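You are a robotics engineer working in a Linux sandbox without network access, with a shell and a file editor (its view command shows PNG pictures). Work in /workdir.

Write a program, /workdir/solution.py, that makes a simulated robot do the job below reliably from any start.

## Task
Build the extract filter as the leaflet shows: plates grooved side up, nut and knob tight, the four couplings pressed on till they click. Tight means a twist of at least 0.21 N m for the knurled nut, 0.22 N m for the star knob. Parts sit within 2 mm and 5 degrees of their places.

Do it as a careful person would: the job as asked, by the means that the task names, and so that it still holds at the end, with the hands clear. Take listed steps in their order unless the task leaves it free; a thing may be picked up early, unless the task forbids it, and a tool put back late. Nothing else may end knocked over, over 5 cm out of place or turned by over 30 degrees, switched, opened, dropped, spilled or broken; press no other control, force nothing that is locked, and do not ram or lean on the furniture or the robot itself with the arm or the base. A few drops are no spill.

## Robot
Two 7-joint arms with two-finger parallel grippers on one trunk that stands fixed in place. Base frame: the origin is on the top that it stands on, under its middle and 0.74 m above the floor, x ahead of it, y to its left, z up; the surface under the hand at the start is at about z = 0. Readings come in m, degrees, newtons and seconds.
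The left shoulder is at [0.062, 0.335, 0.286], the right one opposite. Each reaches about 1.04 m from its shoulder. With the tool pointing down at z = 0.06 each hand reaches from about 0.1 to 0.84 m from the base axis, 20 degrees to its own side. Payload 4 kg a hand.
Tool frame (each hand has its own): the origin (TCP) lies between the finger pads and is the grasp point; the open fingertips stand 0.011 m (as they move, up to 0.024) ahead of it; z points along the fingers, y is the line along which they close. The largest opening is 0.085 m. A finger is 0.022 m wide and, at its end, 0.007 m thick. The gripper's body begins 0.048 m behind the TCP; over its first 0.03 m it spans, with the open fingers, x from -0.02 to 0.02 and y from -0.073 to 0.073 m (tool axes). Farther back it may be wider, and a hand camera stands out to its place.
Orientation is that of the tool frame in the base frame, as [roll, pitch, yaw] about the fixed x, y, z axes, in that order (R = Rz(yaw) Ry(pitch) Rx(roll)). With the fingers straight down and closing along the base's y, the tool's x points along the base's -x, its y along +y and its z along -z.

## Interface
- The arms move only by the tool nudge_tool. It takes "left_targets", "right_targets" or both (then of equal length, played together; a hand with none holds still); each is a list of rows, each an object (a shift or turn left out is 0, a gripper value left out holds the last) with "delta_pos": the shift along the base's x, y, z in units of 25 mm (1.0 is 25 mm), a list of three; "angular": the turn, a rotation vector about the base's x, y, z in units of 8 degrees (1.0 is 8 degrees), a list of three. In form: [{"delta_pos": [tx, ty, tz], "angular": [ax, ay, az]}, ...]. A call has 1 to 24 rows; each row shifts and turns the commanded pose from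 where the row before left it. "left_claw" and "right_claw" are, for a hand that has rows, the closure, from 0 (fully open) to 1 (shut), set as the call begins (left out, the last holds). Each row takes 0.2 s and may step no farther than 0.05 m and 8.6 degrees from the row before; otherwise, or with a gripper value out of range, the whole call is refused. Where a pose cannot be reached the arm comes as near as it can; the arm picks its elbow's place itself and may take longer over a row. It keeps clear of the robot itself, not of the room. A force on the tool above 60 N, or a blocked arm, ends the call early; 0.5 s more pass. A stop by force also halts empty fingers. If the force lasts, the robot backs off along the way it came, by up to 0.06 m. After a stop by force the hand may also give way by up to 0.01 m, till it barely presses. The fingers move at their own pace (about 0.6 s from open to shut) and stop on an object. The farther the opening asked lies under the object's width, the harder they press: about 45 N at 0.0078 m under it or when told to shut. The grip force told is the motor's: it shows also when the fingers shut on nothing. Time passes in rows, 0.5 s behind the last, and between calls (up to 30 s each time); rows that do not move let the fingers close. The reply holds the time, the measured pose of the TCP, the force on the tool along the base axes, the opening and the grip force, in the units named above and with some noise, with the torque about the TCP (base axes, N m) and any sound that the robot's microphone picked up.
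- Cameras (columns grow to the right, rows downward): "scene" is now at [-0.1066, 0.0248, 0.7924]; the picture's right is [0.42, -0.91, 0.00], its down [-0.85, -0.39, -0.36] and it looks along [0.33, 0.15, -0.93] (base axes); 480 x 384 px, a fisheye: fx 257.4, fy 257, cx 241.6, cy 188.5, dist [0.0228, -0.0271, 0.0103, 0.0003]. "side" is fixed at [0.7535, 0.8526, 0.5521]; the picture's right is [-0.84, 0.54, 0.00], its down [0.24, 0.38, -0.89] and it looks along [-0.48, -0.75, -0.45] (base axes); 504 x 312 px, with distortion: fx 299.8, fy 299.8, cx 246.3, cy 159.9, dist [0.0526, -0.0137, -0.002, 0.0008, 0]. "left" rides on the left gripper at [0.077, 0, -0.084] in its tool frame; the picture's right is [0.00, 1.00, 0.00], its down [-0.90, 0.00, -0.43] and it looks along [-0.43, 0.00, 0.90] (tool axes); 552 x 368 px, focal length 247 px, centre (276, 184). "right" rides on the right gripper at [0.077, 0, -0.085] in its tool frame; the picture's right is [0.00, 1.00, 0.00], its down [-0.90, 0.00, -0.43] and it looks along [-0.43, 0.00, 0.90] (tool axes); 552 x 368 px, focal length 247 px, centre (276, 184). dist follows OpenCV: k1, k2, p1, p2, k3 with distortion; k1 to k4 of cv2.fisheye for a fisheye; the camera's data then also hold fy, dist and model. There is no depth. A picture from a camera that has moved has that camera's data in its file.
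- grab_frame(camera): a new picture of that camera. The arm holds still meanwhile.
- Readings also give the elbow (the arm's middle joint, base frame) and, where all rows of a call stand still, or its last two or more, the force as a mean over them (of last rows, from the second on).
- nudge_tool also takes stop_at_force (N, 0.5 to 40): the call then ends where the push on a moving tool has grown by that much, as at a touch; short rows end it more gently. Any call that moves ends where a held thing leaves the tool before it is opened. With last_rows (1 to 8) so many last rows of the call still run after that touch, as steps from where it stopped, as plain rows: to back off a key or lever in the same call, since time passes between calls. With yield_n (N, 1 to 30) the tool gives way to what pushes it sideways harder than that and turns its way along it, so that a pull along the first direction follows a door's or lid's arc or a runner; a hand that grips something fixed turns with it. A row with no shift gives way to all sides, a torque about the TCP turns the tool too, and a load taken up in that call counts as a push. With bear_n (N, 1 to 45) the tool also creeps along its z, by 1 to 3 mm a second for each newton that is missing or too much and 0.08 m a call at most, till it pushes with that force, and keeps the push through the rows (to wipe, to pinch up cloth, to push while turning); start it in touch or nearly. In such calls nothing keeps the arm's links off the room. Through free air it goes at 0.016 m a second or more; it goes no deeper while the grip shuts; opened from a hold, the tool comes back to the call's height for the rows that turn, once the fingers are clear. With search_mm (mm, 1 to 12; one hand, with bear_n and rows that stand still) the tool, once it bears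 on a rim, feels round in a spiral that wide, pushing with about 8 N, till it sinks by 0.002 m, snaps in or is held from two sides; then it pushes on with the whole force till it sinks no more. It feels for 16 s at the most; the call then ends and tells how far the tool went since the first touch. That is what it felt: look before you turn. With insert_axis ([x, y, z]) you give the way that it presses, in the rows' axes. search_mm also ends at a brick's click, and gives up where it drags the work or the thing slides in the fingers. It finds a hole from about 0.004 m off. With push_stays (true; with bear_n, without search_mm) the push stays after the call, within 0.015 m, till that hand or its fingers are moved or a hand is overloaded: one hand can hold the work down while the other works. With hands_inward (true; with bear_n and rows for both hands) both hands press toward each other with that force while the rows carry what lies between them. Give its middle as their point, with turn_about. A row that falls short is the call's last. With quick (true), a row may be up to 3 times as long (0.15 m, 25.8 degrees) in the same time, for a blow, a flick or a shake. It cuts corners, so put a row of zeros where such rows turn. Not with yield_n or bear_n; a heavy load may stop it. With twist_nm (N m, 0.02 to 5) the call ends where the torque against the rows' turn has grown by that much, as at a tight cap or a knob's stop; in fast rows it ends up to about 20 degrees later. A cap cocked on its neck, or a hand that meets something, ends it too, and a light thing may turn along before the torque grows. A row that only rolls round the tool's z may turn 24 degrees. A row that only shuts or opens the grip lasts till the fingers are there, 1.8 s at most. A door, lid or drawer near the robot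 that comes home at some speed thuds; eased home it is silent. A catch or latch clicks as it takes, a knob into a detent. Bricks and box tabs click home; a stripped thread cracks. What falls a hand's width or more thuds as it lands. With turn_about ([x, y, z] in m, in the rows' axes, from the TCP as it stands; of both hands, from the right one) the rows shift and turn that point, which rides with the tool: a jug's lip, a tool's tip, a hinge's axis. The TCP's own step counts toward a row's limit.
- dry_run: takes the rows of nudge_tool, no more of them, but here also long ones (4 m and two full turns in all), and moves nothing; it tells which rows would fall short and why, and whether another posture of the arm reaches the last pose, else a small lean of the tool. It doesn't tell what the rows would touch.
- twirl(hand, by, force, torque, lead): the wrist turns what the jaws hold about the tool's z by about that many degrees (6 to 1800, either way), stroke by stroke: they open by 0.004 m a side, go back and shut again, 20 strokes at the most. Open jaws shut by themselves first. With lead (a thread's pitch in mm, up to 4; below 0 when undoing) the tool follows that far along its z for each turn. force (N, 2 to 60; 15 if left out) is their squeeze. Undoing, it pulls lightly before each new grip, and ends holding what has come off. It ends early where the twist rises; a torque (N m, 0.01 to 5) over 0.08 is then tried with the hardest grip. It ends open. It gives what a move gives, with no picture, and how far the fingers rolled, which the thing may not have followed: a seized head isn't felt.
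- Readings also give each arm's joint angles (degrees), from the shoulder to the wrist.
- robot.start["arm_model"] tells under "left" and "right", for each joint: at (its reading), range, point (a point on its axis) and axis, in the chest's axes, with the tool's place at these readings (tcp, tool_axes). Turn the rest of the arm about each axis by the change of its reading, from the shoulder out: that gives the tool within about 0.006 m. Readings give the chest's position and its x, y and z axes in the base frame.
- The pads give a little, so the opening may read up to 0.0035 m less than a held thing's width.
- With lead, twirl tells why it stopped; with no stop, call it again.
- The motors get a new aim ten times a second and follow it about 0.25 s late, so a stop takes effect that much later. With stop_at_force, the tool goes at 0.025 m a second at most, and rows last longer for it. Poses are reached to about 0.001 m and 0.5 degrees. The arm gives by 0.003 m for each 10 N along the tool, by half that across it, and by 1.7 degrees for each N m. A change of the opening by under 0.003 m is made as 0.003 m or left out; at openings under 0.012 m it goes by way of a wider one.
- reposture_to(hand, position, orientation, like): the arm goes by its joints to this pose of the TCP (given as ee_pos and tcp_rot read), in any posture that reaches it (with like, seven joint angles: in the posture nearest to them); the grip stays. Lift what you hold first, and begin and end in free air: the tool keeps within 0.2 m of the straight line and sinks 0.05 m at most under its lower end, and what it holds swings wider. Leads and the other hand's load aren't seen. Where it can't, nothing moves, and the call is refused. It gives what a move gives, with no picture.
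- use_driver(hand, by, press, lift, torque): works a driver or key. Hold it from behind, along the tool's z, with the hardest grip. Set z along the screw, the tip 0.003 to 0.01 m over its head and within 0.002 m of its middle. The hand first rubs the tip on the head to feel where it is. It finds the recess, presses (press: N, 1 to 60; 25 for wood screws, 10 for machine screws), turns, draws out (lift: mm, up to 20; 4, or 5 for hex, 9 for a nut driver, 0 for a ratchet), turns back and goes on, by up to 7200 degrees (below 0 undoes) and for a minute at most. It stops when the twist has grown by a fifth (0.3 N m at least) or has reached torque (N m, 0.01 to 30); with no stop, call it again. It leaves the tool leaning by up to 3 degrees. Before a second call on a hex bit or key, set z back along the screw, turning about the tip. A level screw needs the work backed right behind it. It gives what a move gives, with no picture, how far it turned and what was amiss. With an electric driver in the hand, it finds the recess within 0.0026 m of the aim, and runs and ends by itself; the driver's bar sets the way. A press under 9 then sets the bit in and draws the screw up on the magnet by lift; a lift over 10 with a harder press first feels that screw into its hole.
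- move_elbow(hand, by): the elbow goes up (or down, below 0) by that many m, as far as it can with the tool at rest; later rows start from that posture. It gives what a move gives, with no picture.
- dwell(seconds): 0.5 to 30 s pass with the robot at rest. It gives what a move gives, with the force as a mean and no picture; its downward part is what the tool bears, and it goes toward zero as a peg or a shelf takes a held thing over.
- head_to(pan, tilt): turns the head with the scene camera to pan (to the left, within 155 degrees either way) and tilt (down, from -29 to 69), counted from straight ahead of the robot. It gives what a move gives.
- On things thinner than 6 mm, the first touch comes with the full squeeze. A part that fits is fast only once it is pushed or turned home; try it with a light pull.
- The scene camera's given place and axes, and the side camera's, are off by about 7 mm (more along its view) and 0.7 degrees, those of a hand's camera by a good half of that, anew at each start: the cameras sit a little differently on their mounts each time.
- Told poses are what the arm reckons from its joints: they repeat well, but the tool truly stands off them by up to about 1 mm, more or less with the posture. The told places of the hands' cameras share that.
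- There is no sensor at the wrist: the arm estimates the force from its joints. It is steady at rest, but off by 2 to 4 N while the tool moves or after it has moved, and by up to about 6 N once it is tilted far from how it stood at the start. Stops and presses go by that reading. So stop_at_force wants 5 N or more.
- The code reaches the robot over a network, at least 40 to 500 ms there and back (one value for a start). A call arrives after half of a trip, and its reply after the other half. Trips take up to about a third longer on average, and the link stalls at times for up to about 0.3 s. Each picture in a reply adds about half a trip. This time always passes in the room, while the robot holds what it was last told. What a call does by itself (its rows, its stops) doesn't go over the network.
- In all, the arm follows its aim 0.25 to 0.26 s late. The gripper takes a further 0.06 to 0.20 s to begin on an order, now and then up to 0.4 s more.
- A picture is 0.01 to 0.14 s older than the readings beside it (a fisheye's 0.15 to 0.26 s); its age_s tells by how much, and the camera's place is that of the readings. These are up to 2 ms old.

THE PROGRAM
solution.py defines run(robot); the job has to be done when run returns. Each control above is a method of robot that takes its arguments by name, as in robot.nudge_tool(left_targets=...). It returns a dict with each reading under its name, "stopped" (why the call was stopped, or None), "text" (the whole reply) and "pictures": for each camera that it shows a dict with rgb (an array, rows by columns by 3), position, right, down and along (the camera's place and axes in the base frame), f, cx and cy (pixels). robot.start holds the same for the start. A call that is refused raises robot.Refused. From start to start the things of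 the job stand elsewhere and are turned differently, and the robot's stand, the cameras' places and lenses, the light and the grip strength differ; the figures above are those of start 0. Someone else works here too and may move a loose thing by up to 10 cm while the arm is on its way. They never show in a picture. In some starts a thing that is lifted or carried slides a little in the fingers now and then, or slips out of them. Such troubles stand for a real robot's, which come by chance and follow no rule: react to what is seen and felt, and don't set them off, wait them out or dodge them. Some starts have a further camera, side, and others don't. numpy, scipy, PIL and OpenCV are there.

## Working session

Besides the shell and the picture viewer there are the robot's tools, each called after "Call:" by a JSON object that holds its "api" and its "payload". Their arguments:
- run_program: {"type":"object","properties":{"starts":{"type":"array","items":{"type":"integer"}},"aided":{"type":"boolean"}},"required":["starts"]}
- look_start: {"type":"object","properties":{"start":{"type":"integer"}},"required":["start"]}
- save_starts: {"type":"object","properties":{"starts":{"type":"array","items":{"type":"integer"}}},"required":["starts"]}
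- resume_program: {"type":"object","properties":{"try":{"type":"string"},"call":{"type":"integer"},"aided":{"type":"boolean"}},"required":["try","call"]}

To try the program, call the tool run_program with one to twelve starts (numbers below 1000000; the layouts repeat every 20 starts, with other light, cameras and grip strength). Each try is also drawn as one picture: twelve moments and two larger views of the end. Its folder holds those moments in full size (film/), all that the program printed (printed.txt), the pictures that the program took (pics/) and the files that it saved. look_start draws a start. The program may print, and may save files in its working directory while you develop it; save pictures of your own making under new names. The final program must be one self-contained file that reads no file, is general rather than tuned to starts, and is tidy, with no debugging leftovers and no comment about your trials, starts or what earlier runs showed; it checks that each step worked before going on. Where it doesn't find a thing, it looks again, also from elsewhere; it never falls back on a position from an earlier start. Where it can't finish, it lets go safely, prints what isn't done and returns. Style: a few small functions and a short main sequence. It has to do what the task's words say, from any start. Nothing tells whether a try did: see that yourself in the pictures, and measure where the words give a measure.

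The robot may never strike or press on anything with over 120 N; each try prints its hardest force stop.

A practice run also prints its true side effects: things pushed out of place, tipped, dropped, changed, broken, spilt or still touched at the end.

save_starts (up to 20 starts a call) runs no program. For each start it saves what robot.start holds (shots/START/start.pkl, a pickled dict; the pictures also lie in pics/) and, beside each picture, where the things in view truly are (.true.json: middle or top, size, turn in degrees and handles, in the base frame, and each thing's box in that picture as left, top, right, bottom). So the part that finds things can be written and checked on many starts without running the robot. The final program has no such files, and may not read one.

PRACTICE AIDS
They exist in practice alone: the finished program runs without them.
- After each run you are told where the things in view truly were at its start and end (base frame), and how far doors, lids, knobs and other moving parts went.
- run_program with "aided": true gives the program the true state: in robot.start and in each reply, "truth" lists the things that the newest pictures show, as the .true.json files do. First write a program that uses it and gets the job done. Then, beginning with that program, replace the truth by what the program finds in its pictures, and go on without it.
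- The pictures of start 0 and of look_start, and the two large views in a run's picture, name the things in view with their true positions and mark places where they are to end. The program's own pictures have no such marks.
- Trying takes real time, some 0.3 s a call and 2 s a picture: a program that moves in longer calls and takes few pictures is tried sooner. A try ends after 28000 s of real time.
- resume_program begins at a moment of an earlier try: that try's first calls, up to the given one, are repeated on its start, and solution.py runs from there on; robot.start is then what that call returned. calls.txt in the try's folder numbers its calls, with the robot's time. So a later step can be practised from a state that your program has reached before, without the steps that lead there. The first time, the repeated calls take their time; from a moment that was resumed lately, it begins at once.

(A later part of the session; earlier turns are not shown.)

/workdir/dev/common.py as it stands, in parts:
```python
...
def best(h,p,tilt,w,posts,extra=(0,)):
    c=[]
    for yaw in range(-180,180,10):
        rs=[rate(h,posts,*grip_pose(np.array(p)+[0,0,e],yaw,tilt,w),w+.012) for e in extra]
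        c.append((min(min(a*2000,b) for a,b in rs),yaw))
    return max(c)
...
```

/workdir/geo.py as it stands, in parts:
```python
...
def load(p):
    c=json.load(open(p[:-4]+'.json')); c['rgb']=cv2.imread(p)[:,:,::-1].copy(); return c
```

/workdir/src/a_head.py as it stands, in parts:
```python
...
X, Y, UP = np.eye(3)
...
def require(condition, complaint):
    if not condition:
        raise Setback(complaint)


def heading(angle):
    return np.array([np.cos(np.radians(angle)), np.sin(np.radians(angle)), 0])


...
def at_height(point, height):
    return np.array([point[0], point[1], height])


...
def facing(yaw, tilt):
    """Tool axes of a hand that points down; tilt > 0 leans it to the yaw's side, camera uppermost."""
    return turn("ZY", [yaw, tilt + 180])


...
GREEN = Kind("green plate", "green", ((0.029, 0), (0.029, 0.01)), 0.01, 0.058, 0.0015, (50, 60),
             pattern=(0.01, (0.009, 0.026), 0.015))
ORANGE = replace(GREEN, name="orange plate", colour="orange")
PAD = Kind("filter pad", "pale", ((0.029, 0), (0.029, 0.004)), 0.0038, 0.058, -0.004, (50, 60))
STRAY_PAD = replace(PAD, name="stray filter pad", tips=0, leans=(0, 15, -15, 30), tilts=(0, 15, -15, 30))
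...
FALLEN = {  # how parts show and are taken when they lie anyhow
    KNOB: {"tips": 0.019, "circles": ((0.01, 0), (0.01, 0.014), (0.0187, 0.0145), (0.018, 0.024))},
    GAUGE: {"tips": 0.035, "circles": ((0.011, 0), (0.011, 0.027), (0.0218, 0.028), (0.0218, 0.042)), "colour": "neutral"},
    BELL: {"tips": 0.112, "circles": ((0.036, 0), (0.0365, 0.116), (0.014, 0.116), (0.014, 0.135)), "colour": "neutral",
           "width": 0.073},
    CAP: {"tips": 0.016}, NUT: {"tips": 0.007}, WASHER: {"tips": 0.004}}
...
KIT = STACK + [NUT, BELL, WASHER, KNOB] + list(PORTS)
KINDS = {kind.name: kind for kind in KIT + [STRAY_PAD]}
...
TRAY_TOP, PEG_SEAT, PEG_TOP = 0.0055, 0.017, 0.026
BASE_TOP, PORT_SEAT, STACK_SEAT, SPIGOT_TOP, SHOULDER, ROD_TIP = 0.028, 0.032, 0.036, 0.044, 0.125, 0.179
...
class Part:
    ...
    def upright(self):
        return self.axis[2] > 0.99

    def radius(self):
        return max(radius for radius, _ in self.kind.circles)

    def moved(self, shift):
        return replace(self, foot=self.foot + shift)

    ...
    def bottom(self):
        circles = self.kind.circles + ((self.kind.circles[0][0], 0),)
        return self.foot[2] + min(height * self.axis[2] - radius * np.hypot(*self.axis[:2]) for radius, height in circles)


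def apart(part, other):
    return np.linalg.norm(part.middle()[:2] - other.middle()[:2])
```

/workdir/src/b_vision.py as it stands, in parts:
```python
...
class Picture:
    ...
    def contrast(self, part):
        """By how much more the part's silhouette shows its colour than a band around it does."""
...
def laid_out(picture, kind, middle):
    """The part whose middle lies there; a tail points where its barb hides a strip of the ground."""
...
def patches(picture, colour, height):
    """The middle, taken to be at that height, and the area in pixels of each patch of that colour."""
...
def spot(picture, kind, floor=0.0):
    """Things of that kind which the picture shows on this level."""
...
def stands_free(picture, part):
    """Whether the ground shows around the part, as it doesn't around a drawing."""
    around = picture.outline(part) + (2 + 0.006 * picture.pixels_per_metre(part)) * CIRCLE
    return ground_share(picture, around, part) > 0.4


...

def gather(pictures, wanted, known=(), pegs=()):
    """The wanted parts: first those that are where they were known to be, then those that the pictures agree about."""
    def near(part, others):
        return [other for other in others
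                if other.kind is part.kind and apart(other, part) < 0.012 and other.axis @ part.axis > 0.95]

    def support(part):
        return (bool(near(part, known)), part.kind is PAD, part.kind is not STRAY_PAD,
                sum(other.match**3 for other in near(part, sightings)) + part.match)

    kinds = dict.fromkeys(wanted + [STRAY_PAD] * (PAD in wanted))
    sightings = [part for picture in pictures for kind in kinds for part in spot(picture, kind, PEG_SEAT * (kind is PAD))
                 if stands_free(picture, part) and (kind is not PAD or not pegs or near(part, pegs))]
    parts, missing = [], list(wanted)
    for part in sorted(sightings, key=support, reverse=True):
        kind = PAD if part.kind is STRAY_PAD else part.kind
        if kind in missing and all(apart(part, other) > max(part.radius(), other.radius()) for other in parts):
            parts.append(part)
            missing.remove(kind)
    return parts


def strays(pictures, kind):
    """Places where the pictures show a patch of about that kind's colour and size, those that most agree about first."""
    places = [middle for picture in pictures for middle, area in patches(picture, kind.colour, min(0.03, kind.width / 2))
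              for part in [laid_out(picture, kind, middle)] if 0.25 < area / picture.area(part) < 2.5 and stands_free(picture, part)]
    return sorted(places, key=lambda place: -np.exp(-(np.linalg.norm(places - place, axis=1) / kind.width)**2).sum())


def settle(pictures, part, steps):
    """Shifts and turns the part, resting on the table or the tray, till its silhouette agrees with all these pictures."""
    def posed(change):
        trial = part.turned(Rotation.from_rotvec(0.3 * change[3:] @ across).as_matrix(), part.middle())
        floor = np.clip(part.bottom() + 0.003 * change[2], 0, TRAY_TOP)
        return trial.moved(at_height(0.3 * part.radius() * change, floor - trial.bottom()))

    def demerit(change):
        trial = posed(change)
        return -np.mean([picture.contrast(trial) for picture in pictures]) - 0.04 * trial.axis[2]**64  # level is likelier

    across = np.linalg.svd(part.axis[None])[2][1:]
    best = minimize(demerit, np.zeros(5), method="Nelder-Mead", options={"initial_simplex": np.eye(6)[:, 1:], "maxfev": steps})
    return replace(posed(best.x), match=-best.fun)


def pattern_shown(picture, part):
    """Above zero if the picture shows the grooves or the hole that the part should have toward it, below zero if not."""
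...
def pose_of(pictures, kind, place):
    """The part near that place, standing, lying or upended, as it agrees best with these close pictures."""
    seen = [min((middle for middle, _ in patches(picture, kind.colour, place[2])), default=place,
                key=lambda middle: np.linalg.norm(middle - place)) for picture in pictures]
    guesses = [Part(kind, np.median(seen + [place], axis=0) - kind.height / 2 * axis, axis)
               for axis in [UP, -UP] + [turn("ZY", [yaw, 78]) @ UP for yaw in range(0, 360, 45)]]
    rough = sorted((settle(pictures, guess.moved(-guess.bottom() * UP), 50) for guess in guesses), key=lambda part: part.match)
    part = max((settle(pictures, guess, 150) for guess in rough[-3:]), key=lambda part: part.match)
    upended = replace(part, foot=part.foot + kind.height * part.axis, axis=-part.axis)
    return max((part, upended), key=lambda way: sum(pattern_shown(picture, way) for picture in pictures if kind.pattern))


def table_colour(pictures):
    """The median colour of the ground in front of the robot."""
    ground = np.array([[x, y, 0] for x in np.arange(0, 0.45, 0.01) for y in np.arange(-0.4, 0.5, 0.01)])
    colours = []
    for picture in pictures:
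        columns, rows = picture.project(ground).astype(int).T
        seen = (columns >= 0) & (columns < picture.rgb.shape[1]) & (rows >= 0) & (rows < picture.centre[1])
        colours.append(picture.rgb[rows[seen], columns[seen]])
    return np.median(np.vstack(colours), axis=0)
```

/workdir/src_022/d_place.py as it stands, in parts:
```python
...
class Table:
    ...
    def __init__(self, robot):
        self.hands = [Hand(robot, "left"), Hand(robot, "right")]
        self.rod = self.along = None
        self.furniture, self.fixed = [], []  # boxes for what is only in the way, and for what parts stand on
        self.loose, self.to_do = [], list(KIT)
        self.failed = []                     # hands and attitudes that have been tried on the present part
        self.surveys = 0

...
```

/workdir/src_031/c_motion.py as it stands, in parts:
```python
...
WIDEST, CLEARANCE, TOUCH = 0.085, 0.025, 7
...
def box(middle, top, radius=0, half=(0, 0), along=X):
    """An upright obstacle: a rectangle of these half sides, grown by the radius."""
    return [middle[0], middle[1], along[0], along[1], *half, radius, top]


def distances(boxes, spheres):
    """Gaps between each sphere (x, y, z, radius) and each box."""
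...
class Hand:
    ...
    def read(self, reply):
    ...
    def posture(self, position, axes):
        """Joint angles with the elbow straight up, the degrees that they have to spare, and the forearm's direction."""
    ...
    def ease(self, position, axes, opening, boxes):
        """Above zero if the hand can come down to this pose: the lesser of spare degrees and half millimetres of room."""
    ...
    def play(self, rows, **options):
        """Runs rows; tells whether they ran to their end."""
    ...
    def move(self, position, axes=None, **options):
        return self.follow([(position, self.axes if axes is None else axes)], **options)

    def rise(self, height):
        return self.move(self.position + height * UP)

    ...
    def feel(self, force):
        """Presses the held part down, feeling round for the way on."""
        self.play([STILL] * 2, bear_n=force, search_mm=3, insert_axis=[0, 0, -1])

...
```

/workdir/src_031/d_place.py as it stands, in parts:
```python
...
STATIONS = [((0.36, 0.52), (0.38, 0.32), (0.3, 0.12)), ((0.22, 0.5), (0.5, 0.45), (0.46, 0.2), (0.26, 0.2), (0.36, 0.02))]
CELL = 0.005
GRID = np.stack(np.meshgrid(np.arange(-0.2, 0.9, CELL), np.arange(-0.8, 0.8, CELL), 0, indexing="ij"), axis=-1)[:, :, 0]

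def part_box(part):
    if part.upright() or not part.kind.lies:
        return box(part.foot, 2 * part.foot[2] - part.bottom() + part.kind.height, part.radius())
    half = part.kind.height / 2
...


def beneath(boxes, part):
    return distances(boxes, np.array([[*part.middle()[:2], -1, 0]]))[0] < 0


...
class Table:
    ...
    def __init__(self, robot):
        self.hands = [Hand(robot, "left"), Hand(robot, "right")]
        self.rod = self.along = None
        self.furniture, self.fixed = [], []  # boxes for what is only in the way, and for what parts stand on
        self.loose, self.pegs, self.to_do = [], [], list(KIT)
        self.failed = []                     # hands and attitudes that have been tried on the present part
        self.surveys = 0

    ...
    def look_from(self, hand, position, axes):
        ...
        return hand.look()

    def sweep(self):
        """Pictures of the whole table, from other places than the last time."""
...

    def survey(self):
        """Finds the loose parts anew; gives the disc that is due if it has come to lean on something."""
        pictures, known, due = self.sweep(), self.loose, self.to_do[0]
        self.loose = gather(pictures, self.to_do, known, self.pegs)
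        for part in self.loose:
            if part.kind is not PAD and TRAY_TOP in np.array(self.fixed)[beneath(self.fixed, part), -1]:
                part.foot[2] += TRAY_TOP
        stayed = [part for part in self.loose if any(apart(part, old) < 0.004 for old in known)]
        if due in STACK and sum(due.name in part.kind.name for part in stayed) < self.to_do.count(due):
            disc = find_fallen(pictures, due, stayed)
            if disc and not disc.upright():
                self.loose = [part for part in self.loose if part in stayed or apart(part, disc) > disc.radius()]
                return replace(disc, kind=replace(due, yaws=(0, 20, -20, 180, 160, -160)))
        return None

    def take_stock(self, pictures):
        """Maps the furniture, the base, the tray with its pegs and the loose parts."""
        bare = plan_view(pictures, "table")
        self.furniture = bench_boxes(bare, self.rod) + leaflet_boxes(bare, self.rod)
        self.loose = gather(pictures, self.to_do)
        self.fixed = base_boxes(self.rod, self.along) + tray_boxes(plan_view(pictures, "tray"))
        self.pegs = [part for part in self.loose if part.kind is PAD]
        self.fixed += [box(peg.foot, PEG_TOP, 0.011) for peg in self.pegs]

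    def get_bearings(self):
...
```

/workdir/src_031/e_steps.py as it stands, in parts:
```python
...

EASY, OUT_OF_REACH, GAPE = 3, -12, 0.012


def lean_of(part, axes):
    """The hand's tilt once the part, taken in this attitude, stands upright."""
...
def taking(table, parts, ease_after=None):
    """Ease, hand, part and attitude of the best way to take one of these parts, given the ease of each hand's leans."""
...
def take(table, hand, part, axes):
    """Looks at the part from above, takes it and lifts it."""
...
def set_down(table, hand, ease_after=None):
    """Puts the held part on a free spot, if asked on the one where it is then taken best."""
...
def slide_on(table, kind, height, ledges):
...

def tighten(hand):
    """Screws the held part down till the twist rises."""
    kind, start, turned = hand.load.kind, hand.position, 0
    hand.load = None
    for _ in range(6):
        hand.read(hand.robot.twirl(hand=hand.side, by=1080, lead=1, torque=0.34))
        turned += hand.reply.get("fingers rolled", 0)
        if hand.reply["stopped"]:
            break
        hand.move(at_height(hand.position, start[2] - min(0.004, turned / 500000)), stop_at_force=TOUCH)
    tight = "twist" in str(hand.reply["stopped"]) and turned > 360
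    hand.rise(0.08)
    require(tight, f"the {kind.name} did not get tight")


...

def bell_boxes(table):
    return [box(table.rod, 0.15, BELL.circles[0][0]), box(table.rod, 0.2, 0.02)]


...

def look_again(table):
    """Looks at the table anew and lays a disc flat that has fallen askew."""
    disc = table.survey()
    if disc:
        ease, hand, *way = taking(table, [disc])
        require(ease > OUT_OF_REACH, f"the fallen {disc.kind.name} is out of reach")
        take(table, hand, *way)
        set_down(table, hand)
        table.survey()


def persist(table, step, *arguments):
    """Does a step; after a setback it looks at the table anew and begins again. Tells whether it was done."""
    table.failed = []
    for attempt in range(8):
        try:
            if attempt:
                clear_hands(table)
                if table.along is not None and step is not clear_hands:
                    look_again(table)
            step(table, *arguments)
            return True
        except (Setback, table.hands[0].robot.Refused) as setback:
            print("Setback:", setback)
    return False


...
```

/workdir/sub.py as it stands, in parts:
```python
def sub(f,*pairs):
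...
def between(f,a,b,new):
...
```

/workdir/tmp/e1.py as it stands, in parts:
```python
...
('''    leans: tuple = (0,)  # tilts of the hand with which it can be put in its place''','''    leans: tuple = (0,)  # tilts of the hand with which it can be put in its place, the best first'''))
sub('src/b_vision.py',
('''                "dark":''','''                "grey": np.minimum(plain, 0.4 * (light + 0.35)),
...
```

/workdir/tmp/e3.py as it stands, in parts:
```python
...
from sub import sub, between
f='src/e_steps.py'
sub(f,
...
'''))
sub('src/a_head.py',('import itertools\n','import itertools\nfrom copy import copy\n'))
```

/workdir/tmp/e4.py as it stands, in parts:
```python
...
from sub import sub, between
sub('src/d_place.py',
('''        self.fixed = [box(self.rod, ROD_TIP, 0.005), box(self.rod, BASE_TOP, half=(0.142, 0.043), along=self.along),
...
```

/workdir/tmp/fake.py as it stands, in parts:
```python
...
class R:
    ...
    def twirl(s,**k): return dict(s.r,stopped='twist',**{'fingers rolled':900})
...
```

```bash
cd /workdir; python3 - <<'E'
from sub import *
sub('src/a_head.py', ('(0.009, 0.026), 0.015)', '(0.009, 0.026), 0.025)'))
between('src/b_vision.py', 'def gather(', 'def strays(', '''def has_stayed(pictures, part):
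    """Whether any of the pictures shows the part where it was left."""
    return (part.upright() or part.kind.lies) and any(seen.match > 0.6 and apart(seen, part) < 0.004
                                                      for seen in (fit(picture, part) for picture in pictures))


def gather(pictures, wanted, known=()):
    """The known parts, and those of the wanted ones that the pictures agree about best."""
    def support(part):
        return part.kind is PAD, part.match + sum(other.match**3 for other in sightings if other.kind is part.kind
                                                  and apart(other, part) < 0.012 and other.axis @ part.axis > 0.95)

    sightings = [part for picture in pictures for kind in dict.fromkeys(wanted)
                 for part in spot(picture, kind, PEG_SEAT * (kind is PAD)) if stands_free(picture, part)]
    parts, missing = list(known), list(wanted)
    for part in sorted(sightings, key=support, reverse=True):
        if part.kind in missing and all(apart(part, other) > max(part.radius(), other.radius()) for other in parts):
            parts.append(part)
            missing.remove(part.kind)
    return parts


def fallen(kind):
    return replace(STRAY_PAD if kind is PAD else kind, **FALLEN.get(kind, {}))


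''')
between('src/b_vision.py', 'def strays(', 'def settle(', '''def clues(pictures, kind):
    """Places where the pictures show a patch of about that kind's colour and size, those that most agree about first."""
    places = []
    for picture, model in itertools.product(pictures, (fallen(kind), kind)):
        for middle, area in patches(picture, model.colour, min(0.03, model.width / 2)):
            part = laid_out(picture, model, middle)
            if 0.25 < area / picture.area(part) < 2.5 and stands_free(picture, part):
                places.append(middle)
    return sorted(places, key=lambda place: -np.exp(-(np.linalg.norm(places - place, axis=1) / kind.width)**2).sum())


''')
sub('src/b_vision.py', ('resting on the table or the tray, till', 'which most likely lies low and level, till'),
('''        floor = np.clip(part.bottom() + 0.003 * change[2], 0, TRAY_TOP)
        return trial.moved(at_height(0.3 * part.radius() * change, floor - trial.bottom()))
''', '''        return trial.moved(at_height(0.3 * part.radius() * change, abs(part.bottom() + 0.004 * change[2]) - trial.bottom()))
'''),
('''        return -np.mean([picture.contrast(trial) for picture in pictures]) - 0.04 * trial.axis[2]**64  # level is likelier
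''', '''        return 3 * trial.bottom() - 0.04 * trial.axis[2]**64 - np.mean([picture.contrast(trial) for picture in pictures])
'''))
between('src/b_vision.py', '    upended =', 'def table_colour', '''    if len(kind.circles) > 2:
        return part
    upended = replace(part, foot=part.foot + kind.height * part.axis, axis=-part.axis)  # has the same silhouette
    return max((part, upended), key=lambda way: sum(pattern_shown(picture, way) for picture in pictures)
               if kind.pattern else way.axis[2])


''')
between('src/d_place.py', '    def survey(self):', '    def take_stock', '''    def missing(self):
        """The kinds that are still to be fitted and whose place is not known."""
        kinds = list(self.to_do)
        for part in self.loose:
            kinds.remove(PAD if part.kind is STRAY_PAD else part.kind)
        return kinds

    def note(self, part):
        """Adds a loose part, set on the nearest level that there is beneath it."""
        levels = [0, *np.array(self.fixed)[beneath(self.fixed, part), -1]] + [PEG_SEAT] * (part.kind is STRAY_PAD)
        floor = min(levels, key=lambda level: abs(level - part.bottom()))
        self.loose.append(replace(part.moved((floor - part.bottom()) * UP), kind=PAD if floor == PEG_SEAT else part.kind))

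    def look_closely(self, kind, place):
        """The part as it lies near that place, by pictures from several sides."""
        def views(hand):
            boxes, poses = self.boxes(hand), []
            for yaw in range(0, 360, 60):
                ways = [(at_height(place + back * heading(yaw), max(kind.height, kind.width) + height), facing(yaw, tilt))
                        for back, height, tilt in ((0.04, 0.04, 15), (0, 0.06, 0), (0, 0.14, -10))]
                poses += [way for way in ways if hand.ease(*way, WIDEST, boxes) > EASY][:1]
            return hand, sorted(poses, key=lambda pose: hand.posture(*pose)[0][6])

        hand, poses = max(map(views, self.hands), key=lambda way: len(way[1]) + 5 * way[0].mirror * place[1])
        pictures = [self.look_from(hand, *pose) for pose in poses]
        return pose_of(pictures, fallen(kind), place) if len(pictures) > 1 else Part(kind, place)

''')
sub('src/d_place.py', ('''        self.pegs = [part for part in self.loose if part.kind is PAD]
        self.fixed += [box(peg.foot, PEG_TOP, 0.011) for peg in self.pegs]
''', '''        self.fixed += [box(part.foot, PEG_TOP, 0.011) for part in self.loose if part.kind is PAD]
'''), ('self.loose, self.pegs, self.to_do = [], [], list(KIT)', 'self.loose, self.to_do = [], list(KIT)'),
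('CELL = 0.005\n', 'EASY, OUT_OF_REACH = 3, -12  # degrees of ease\nCELL = 0.005\n'))
sub('src/e_steps.py', ('EASY, OUT_OF_REACH, GAPE = 3, -12, 0.012\n', 'GAPE = 0.012  # how much wider than a part the fingers open\n'))
between('src/e_steps.py', 'def look_again(', 'def persist(', '''def turn_up(table, part):
    """Takes a fallen part, turns it as far toward upright as the hand can and sets it down; gives its new place."""
    upended = part.axis[2] < -0.9
    grip = {"tips": 0.003, "width": 2 * part.kind.circles[0][0]} if upended else {"yaws": (0, 180)}
    part = replace(part, kind=replace(part.kind, **grip), axis=-UP if upended else part.axis)
    ease, hand, *way = taking(table, [part], lambda _, lean: 13 - abs(lean) / 50 if abs(lean - 10) <= 50 + 85 * upended else 1)
    require(ease > OUT_OF_REACH, f"the fallen {part.kind.name} is out of reach")
    take(table, hand, *way)
    hand.taken_with = facing(0, np.clip(lean_of(hand.load, np.eye(3)), -40, 60))
    set_down(table, hand)
    return table.loose.pop().middle()


def recover(table, kind, pictures):
    """Looks closely at the likeliest places of a part that has strayed, and turns it up till it stands as it should."""
    explained = [thing for thing in table.fixed + table.furniture if thing[-1] > PEG_TOP]
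    explained += [part_box(part) for part in table.loose]
    for _ in range(3):
        place = next((place for place in clues(pictures, kind) if distances(explained, np.array([[*place[:2], -1, 0]])).min() > 0), None)
        if place is None:
            return
        explained.append(box(place, 0, 0.04))
        for _ in range(4):
            part = table.look_closely(kind, place)
            if part.match < 0.45:
                break
            if part.upright():
                return table.note(Part(KINDS[part.kind.name], part.foot))
            place = turn_up(table, part)


def look_again(table):
    """Checks where the loose parts are, and searches for those that have left their places."""
    pictures = table.sweep()
    table.loose = [part for part in table.loose if has_stayed(pictures, part)]
    for tail in gather(pictures, [kind for kind in table.missing() if kind.lies], table.loose)[len(table.loose):]:
        table.note(tail.moved(TRAY_TOP * UP))
    for kind in sorted(table.missing(), key=lambda kind: -kind.height):
        if not kind.lies:
            recover(table, kind, pictures)


''')
between('src/e_steps.py', 'def tighten(', 'def bell_boxes', '''def start_thread(hand):
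    """Feels for the thread and turns the held part a little; tells whether a light pull then finds it fast."""
    hand.feel(8)
    hand.play([{"angular": list(hand.axes[:, 2] * 20 / 8)}] * 3, bear_n=6)
    position = hand.position
    hand.move(position + 0.005 * UP, step=0.001, stop_at_force=12)
    fast = hand.position[2] < position[2] + 0.001
    hand.move(position)
    return fast


def tighten(hand):
    """Screws the held part down till the twist rises."""
    kind, turned = hand.load.kind, 0
    require(any(start_thread(hand) for _ in range(3)), f"the {kind.name} did not take the thread")
    hand.load, start = None, hand.position
    for _ in range(6):
        hand.read(hand.robot.twirl(hand=hand.side, by=1080, lead=1, torque=0.34))
        turned += hand.reply.get("fingers rolled", 0)
        if hand.reply["stopped"]:
            break
        hand.move(at_height(hand.position, start[2] - min(0.004, turned / 500000)), stop_at_force=TOUCH)
    tight = "twist" in str(hand.reply["stopped"]) and turned > 360
    hand.rise(0.08)
    require(tight, f"the {kind.name} did not get tight")


def screw_nut(table, kind):
    tighten(slide_on(table, kind, SHOULDER - 0.004, (SHOULDER,)))


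''')
E
grep -n "ROD_TIP - 0.002" src/e_steps.py; W=150 ./sh.sh 031 101 330 400 | grep -A14 'line_up knurled' | cut -c1-140
```

```text
269:    tighten(slide_on(table, kind, ROD_TIP - 0.002, ()))
344 fit line_up knurled nut [0.2894 0.0093 0.2006] shift mm [-1.4 -0.5 1. ] match 0.40
345 l 763.8 [0.2917 0.0097 0.2155] -160/0 F [1.1, -0.3, -0.1] op 0.0315 39.1 foot [0.2906 0.0092 0.1904] 1
346 l 767.1 [0.2911 0.0103 0.1588] -160/0 F [-5.3, -0.8, 0.0] op 0.0315 39.6 foot [0.29 0.0098 0.1337] 2 ['saf']
347 l 768.3 [0.291 0.0105 0.1546] -160/0 F [-4.0, -0.8, 1.6] op 0.0315 38.8 foot [0.2899 0.01 0.1295] 2 ['saf']
348 l 769.6 [0.291 0.0099 0.1533] -160/0 F [-5.3, -2.1, 3.9] op 0.0315 38.6 foot [0.2899 0.0093 0.1282] 2 ['saf']
349 l 771.4 [0.291 0.0102 0.1533] -160/0 F [-3.7, -0.7, 3.6] op 0.0315 39.2 foot [0.2899 0.0097 0.1282] STOP4 the force on t 8 ['saf']
350 l 776.8 [0.2888 0.0095 0.1476] -160/0 F [-1.7, 0.6, 0.9] op 0.0315 38.9 foot [0.2879 0.0091 0.1225] STOP2 it sank and be 2 [feel]
351 l 777.9 [0.2888 0.0095 0.1476] -160/0 F [-1.9, 1.8, 3.0] op 0.0315 38.9 foot [0.2879 0.0091 0.1225] 1 ['saf']
352 l 779.0 [0.2888 0.0095 0.1476] -160/0 F [-2.6, 2.7, 7.5] op 0.0315 38.9 foot [0.2879 0.0091 0.1225] 1 ['saf']
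353 twirl 1020.0 None [0.29, 0.0101, 0.1454] 
354 l 845.5 [0.2901 0.01 0.1453] -100/0 F [-0.6, -0.4, 1.1] op 0.0476 0.0 1 ['saf']
355 twirl 720.0 None [0.2897, 0.0097, 0.1434] 
356 l 906.6 [0.2897 0.0095 0.1436] -100/0 F [-1.9, 0.6, 0.8] op 0.0476 0.0 1 ['saf']
357 twirl 655.0 the twist at the wrist rose to the torque asked for [0.2899, 0.0098, 0.1427] 
358 l 984.8 [0.2896 0.0104 0.2225] 57/0 F [-0.8, 0.6, 0.1] op 0.0476 0.1 2
```

```bash
cd /workdir; wc -l src/*.py dev/*.py; cat build.sh
```

```text
  148 src/a_head.py
  261 src/b_vision.py
  216 src/c_motion.py
  209 src/d_place.py
  394 src/e_steps.py
   45 dev/common.py
   50 dev/drop.py
   37 dev/exp1.py
   46 dev/exp2.py
   31 dev/exp3.py
   70 dev/exp32.py
   17 dev/exp4.py
   61 dev/log.py
   23 dev/padtest.py
   38 dev/plan0.py
   14 dev/survey.py
   35 dev/washer.py
 1695 total
#!/bin/bash
# build.sh [dev tails...]
cat src/*.py "$@" > solution.py && python3 -c "import ast;ast.parse(open('solution.py').read())" && python3 -m pyflakes solution.py 2>/dev/null; wc -l solution.py
```

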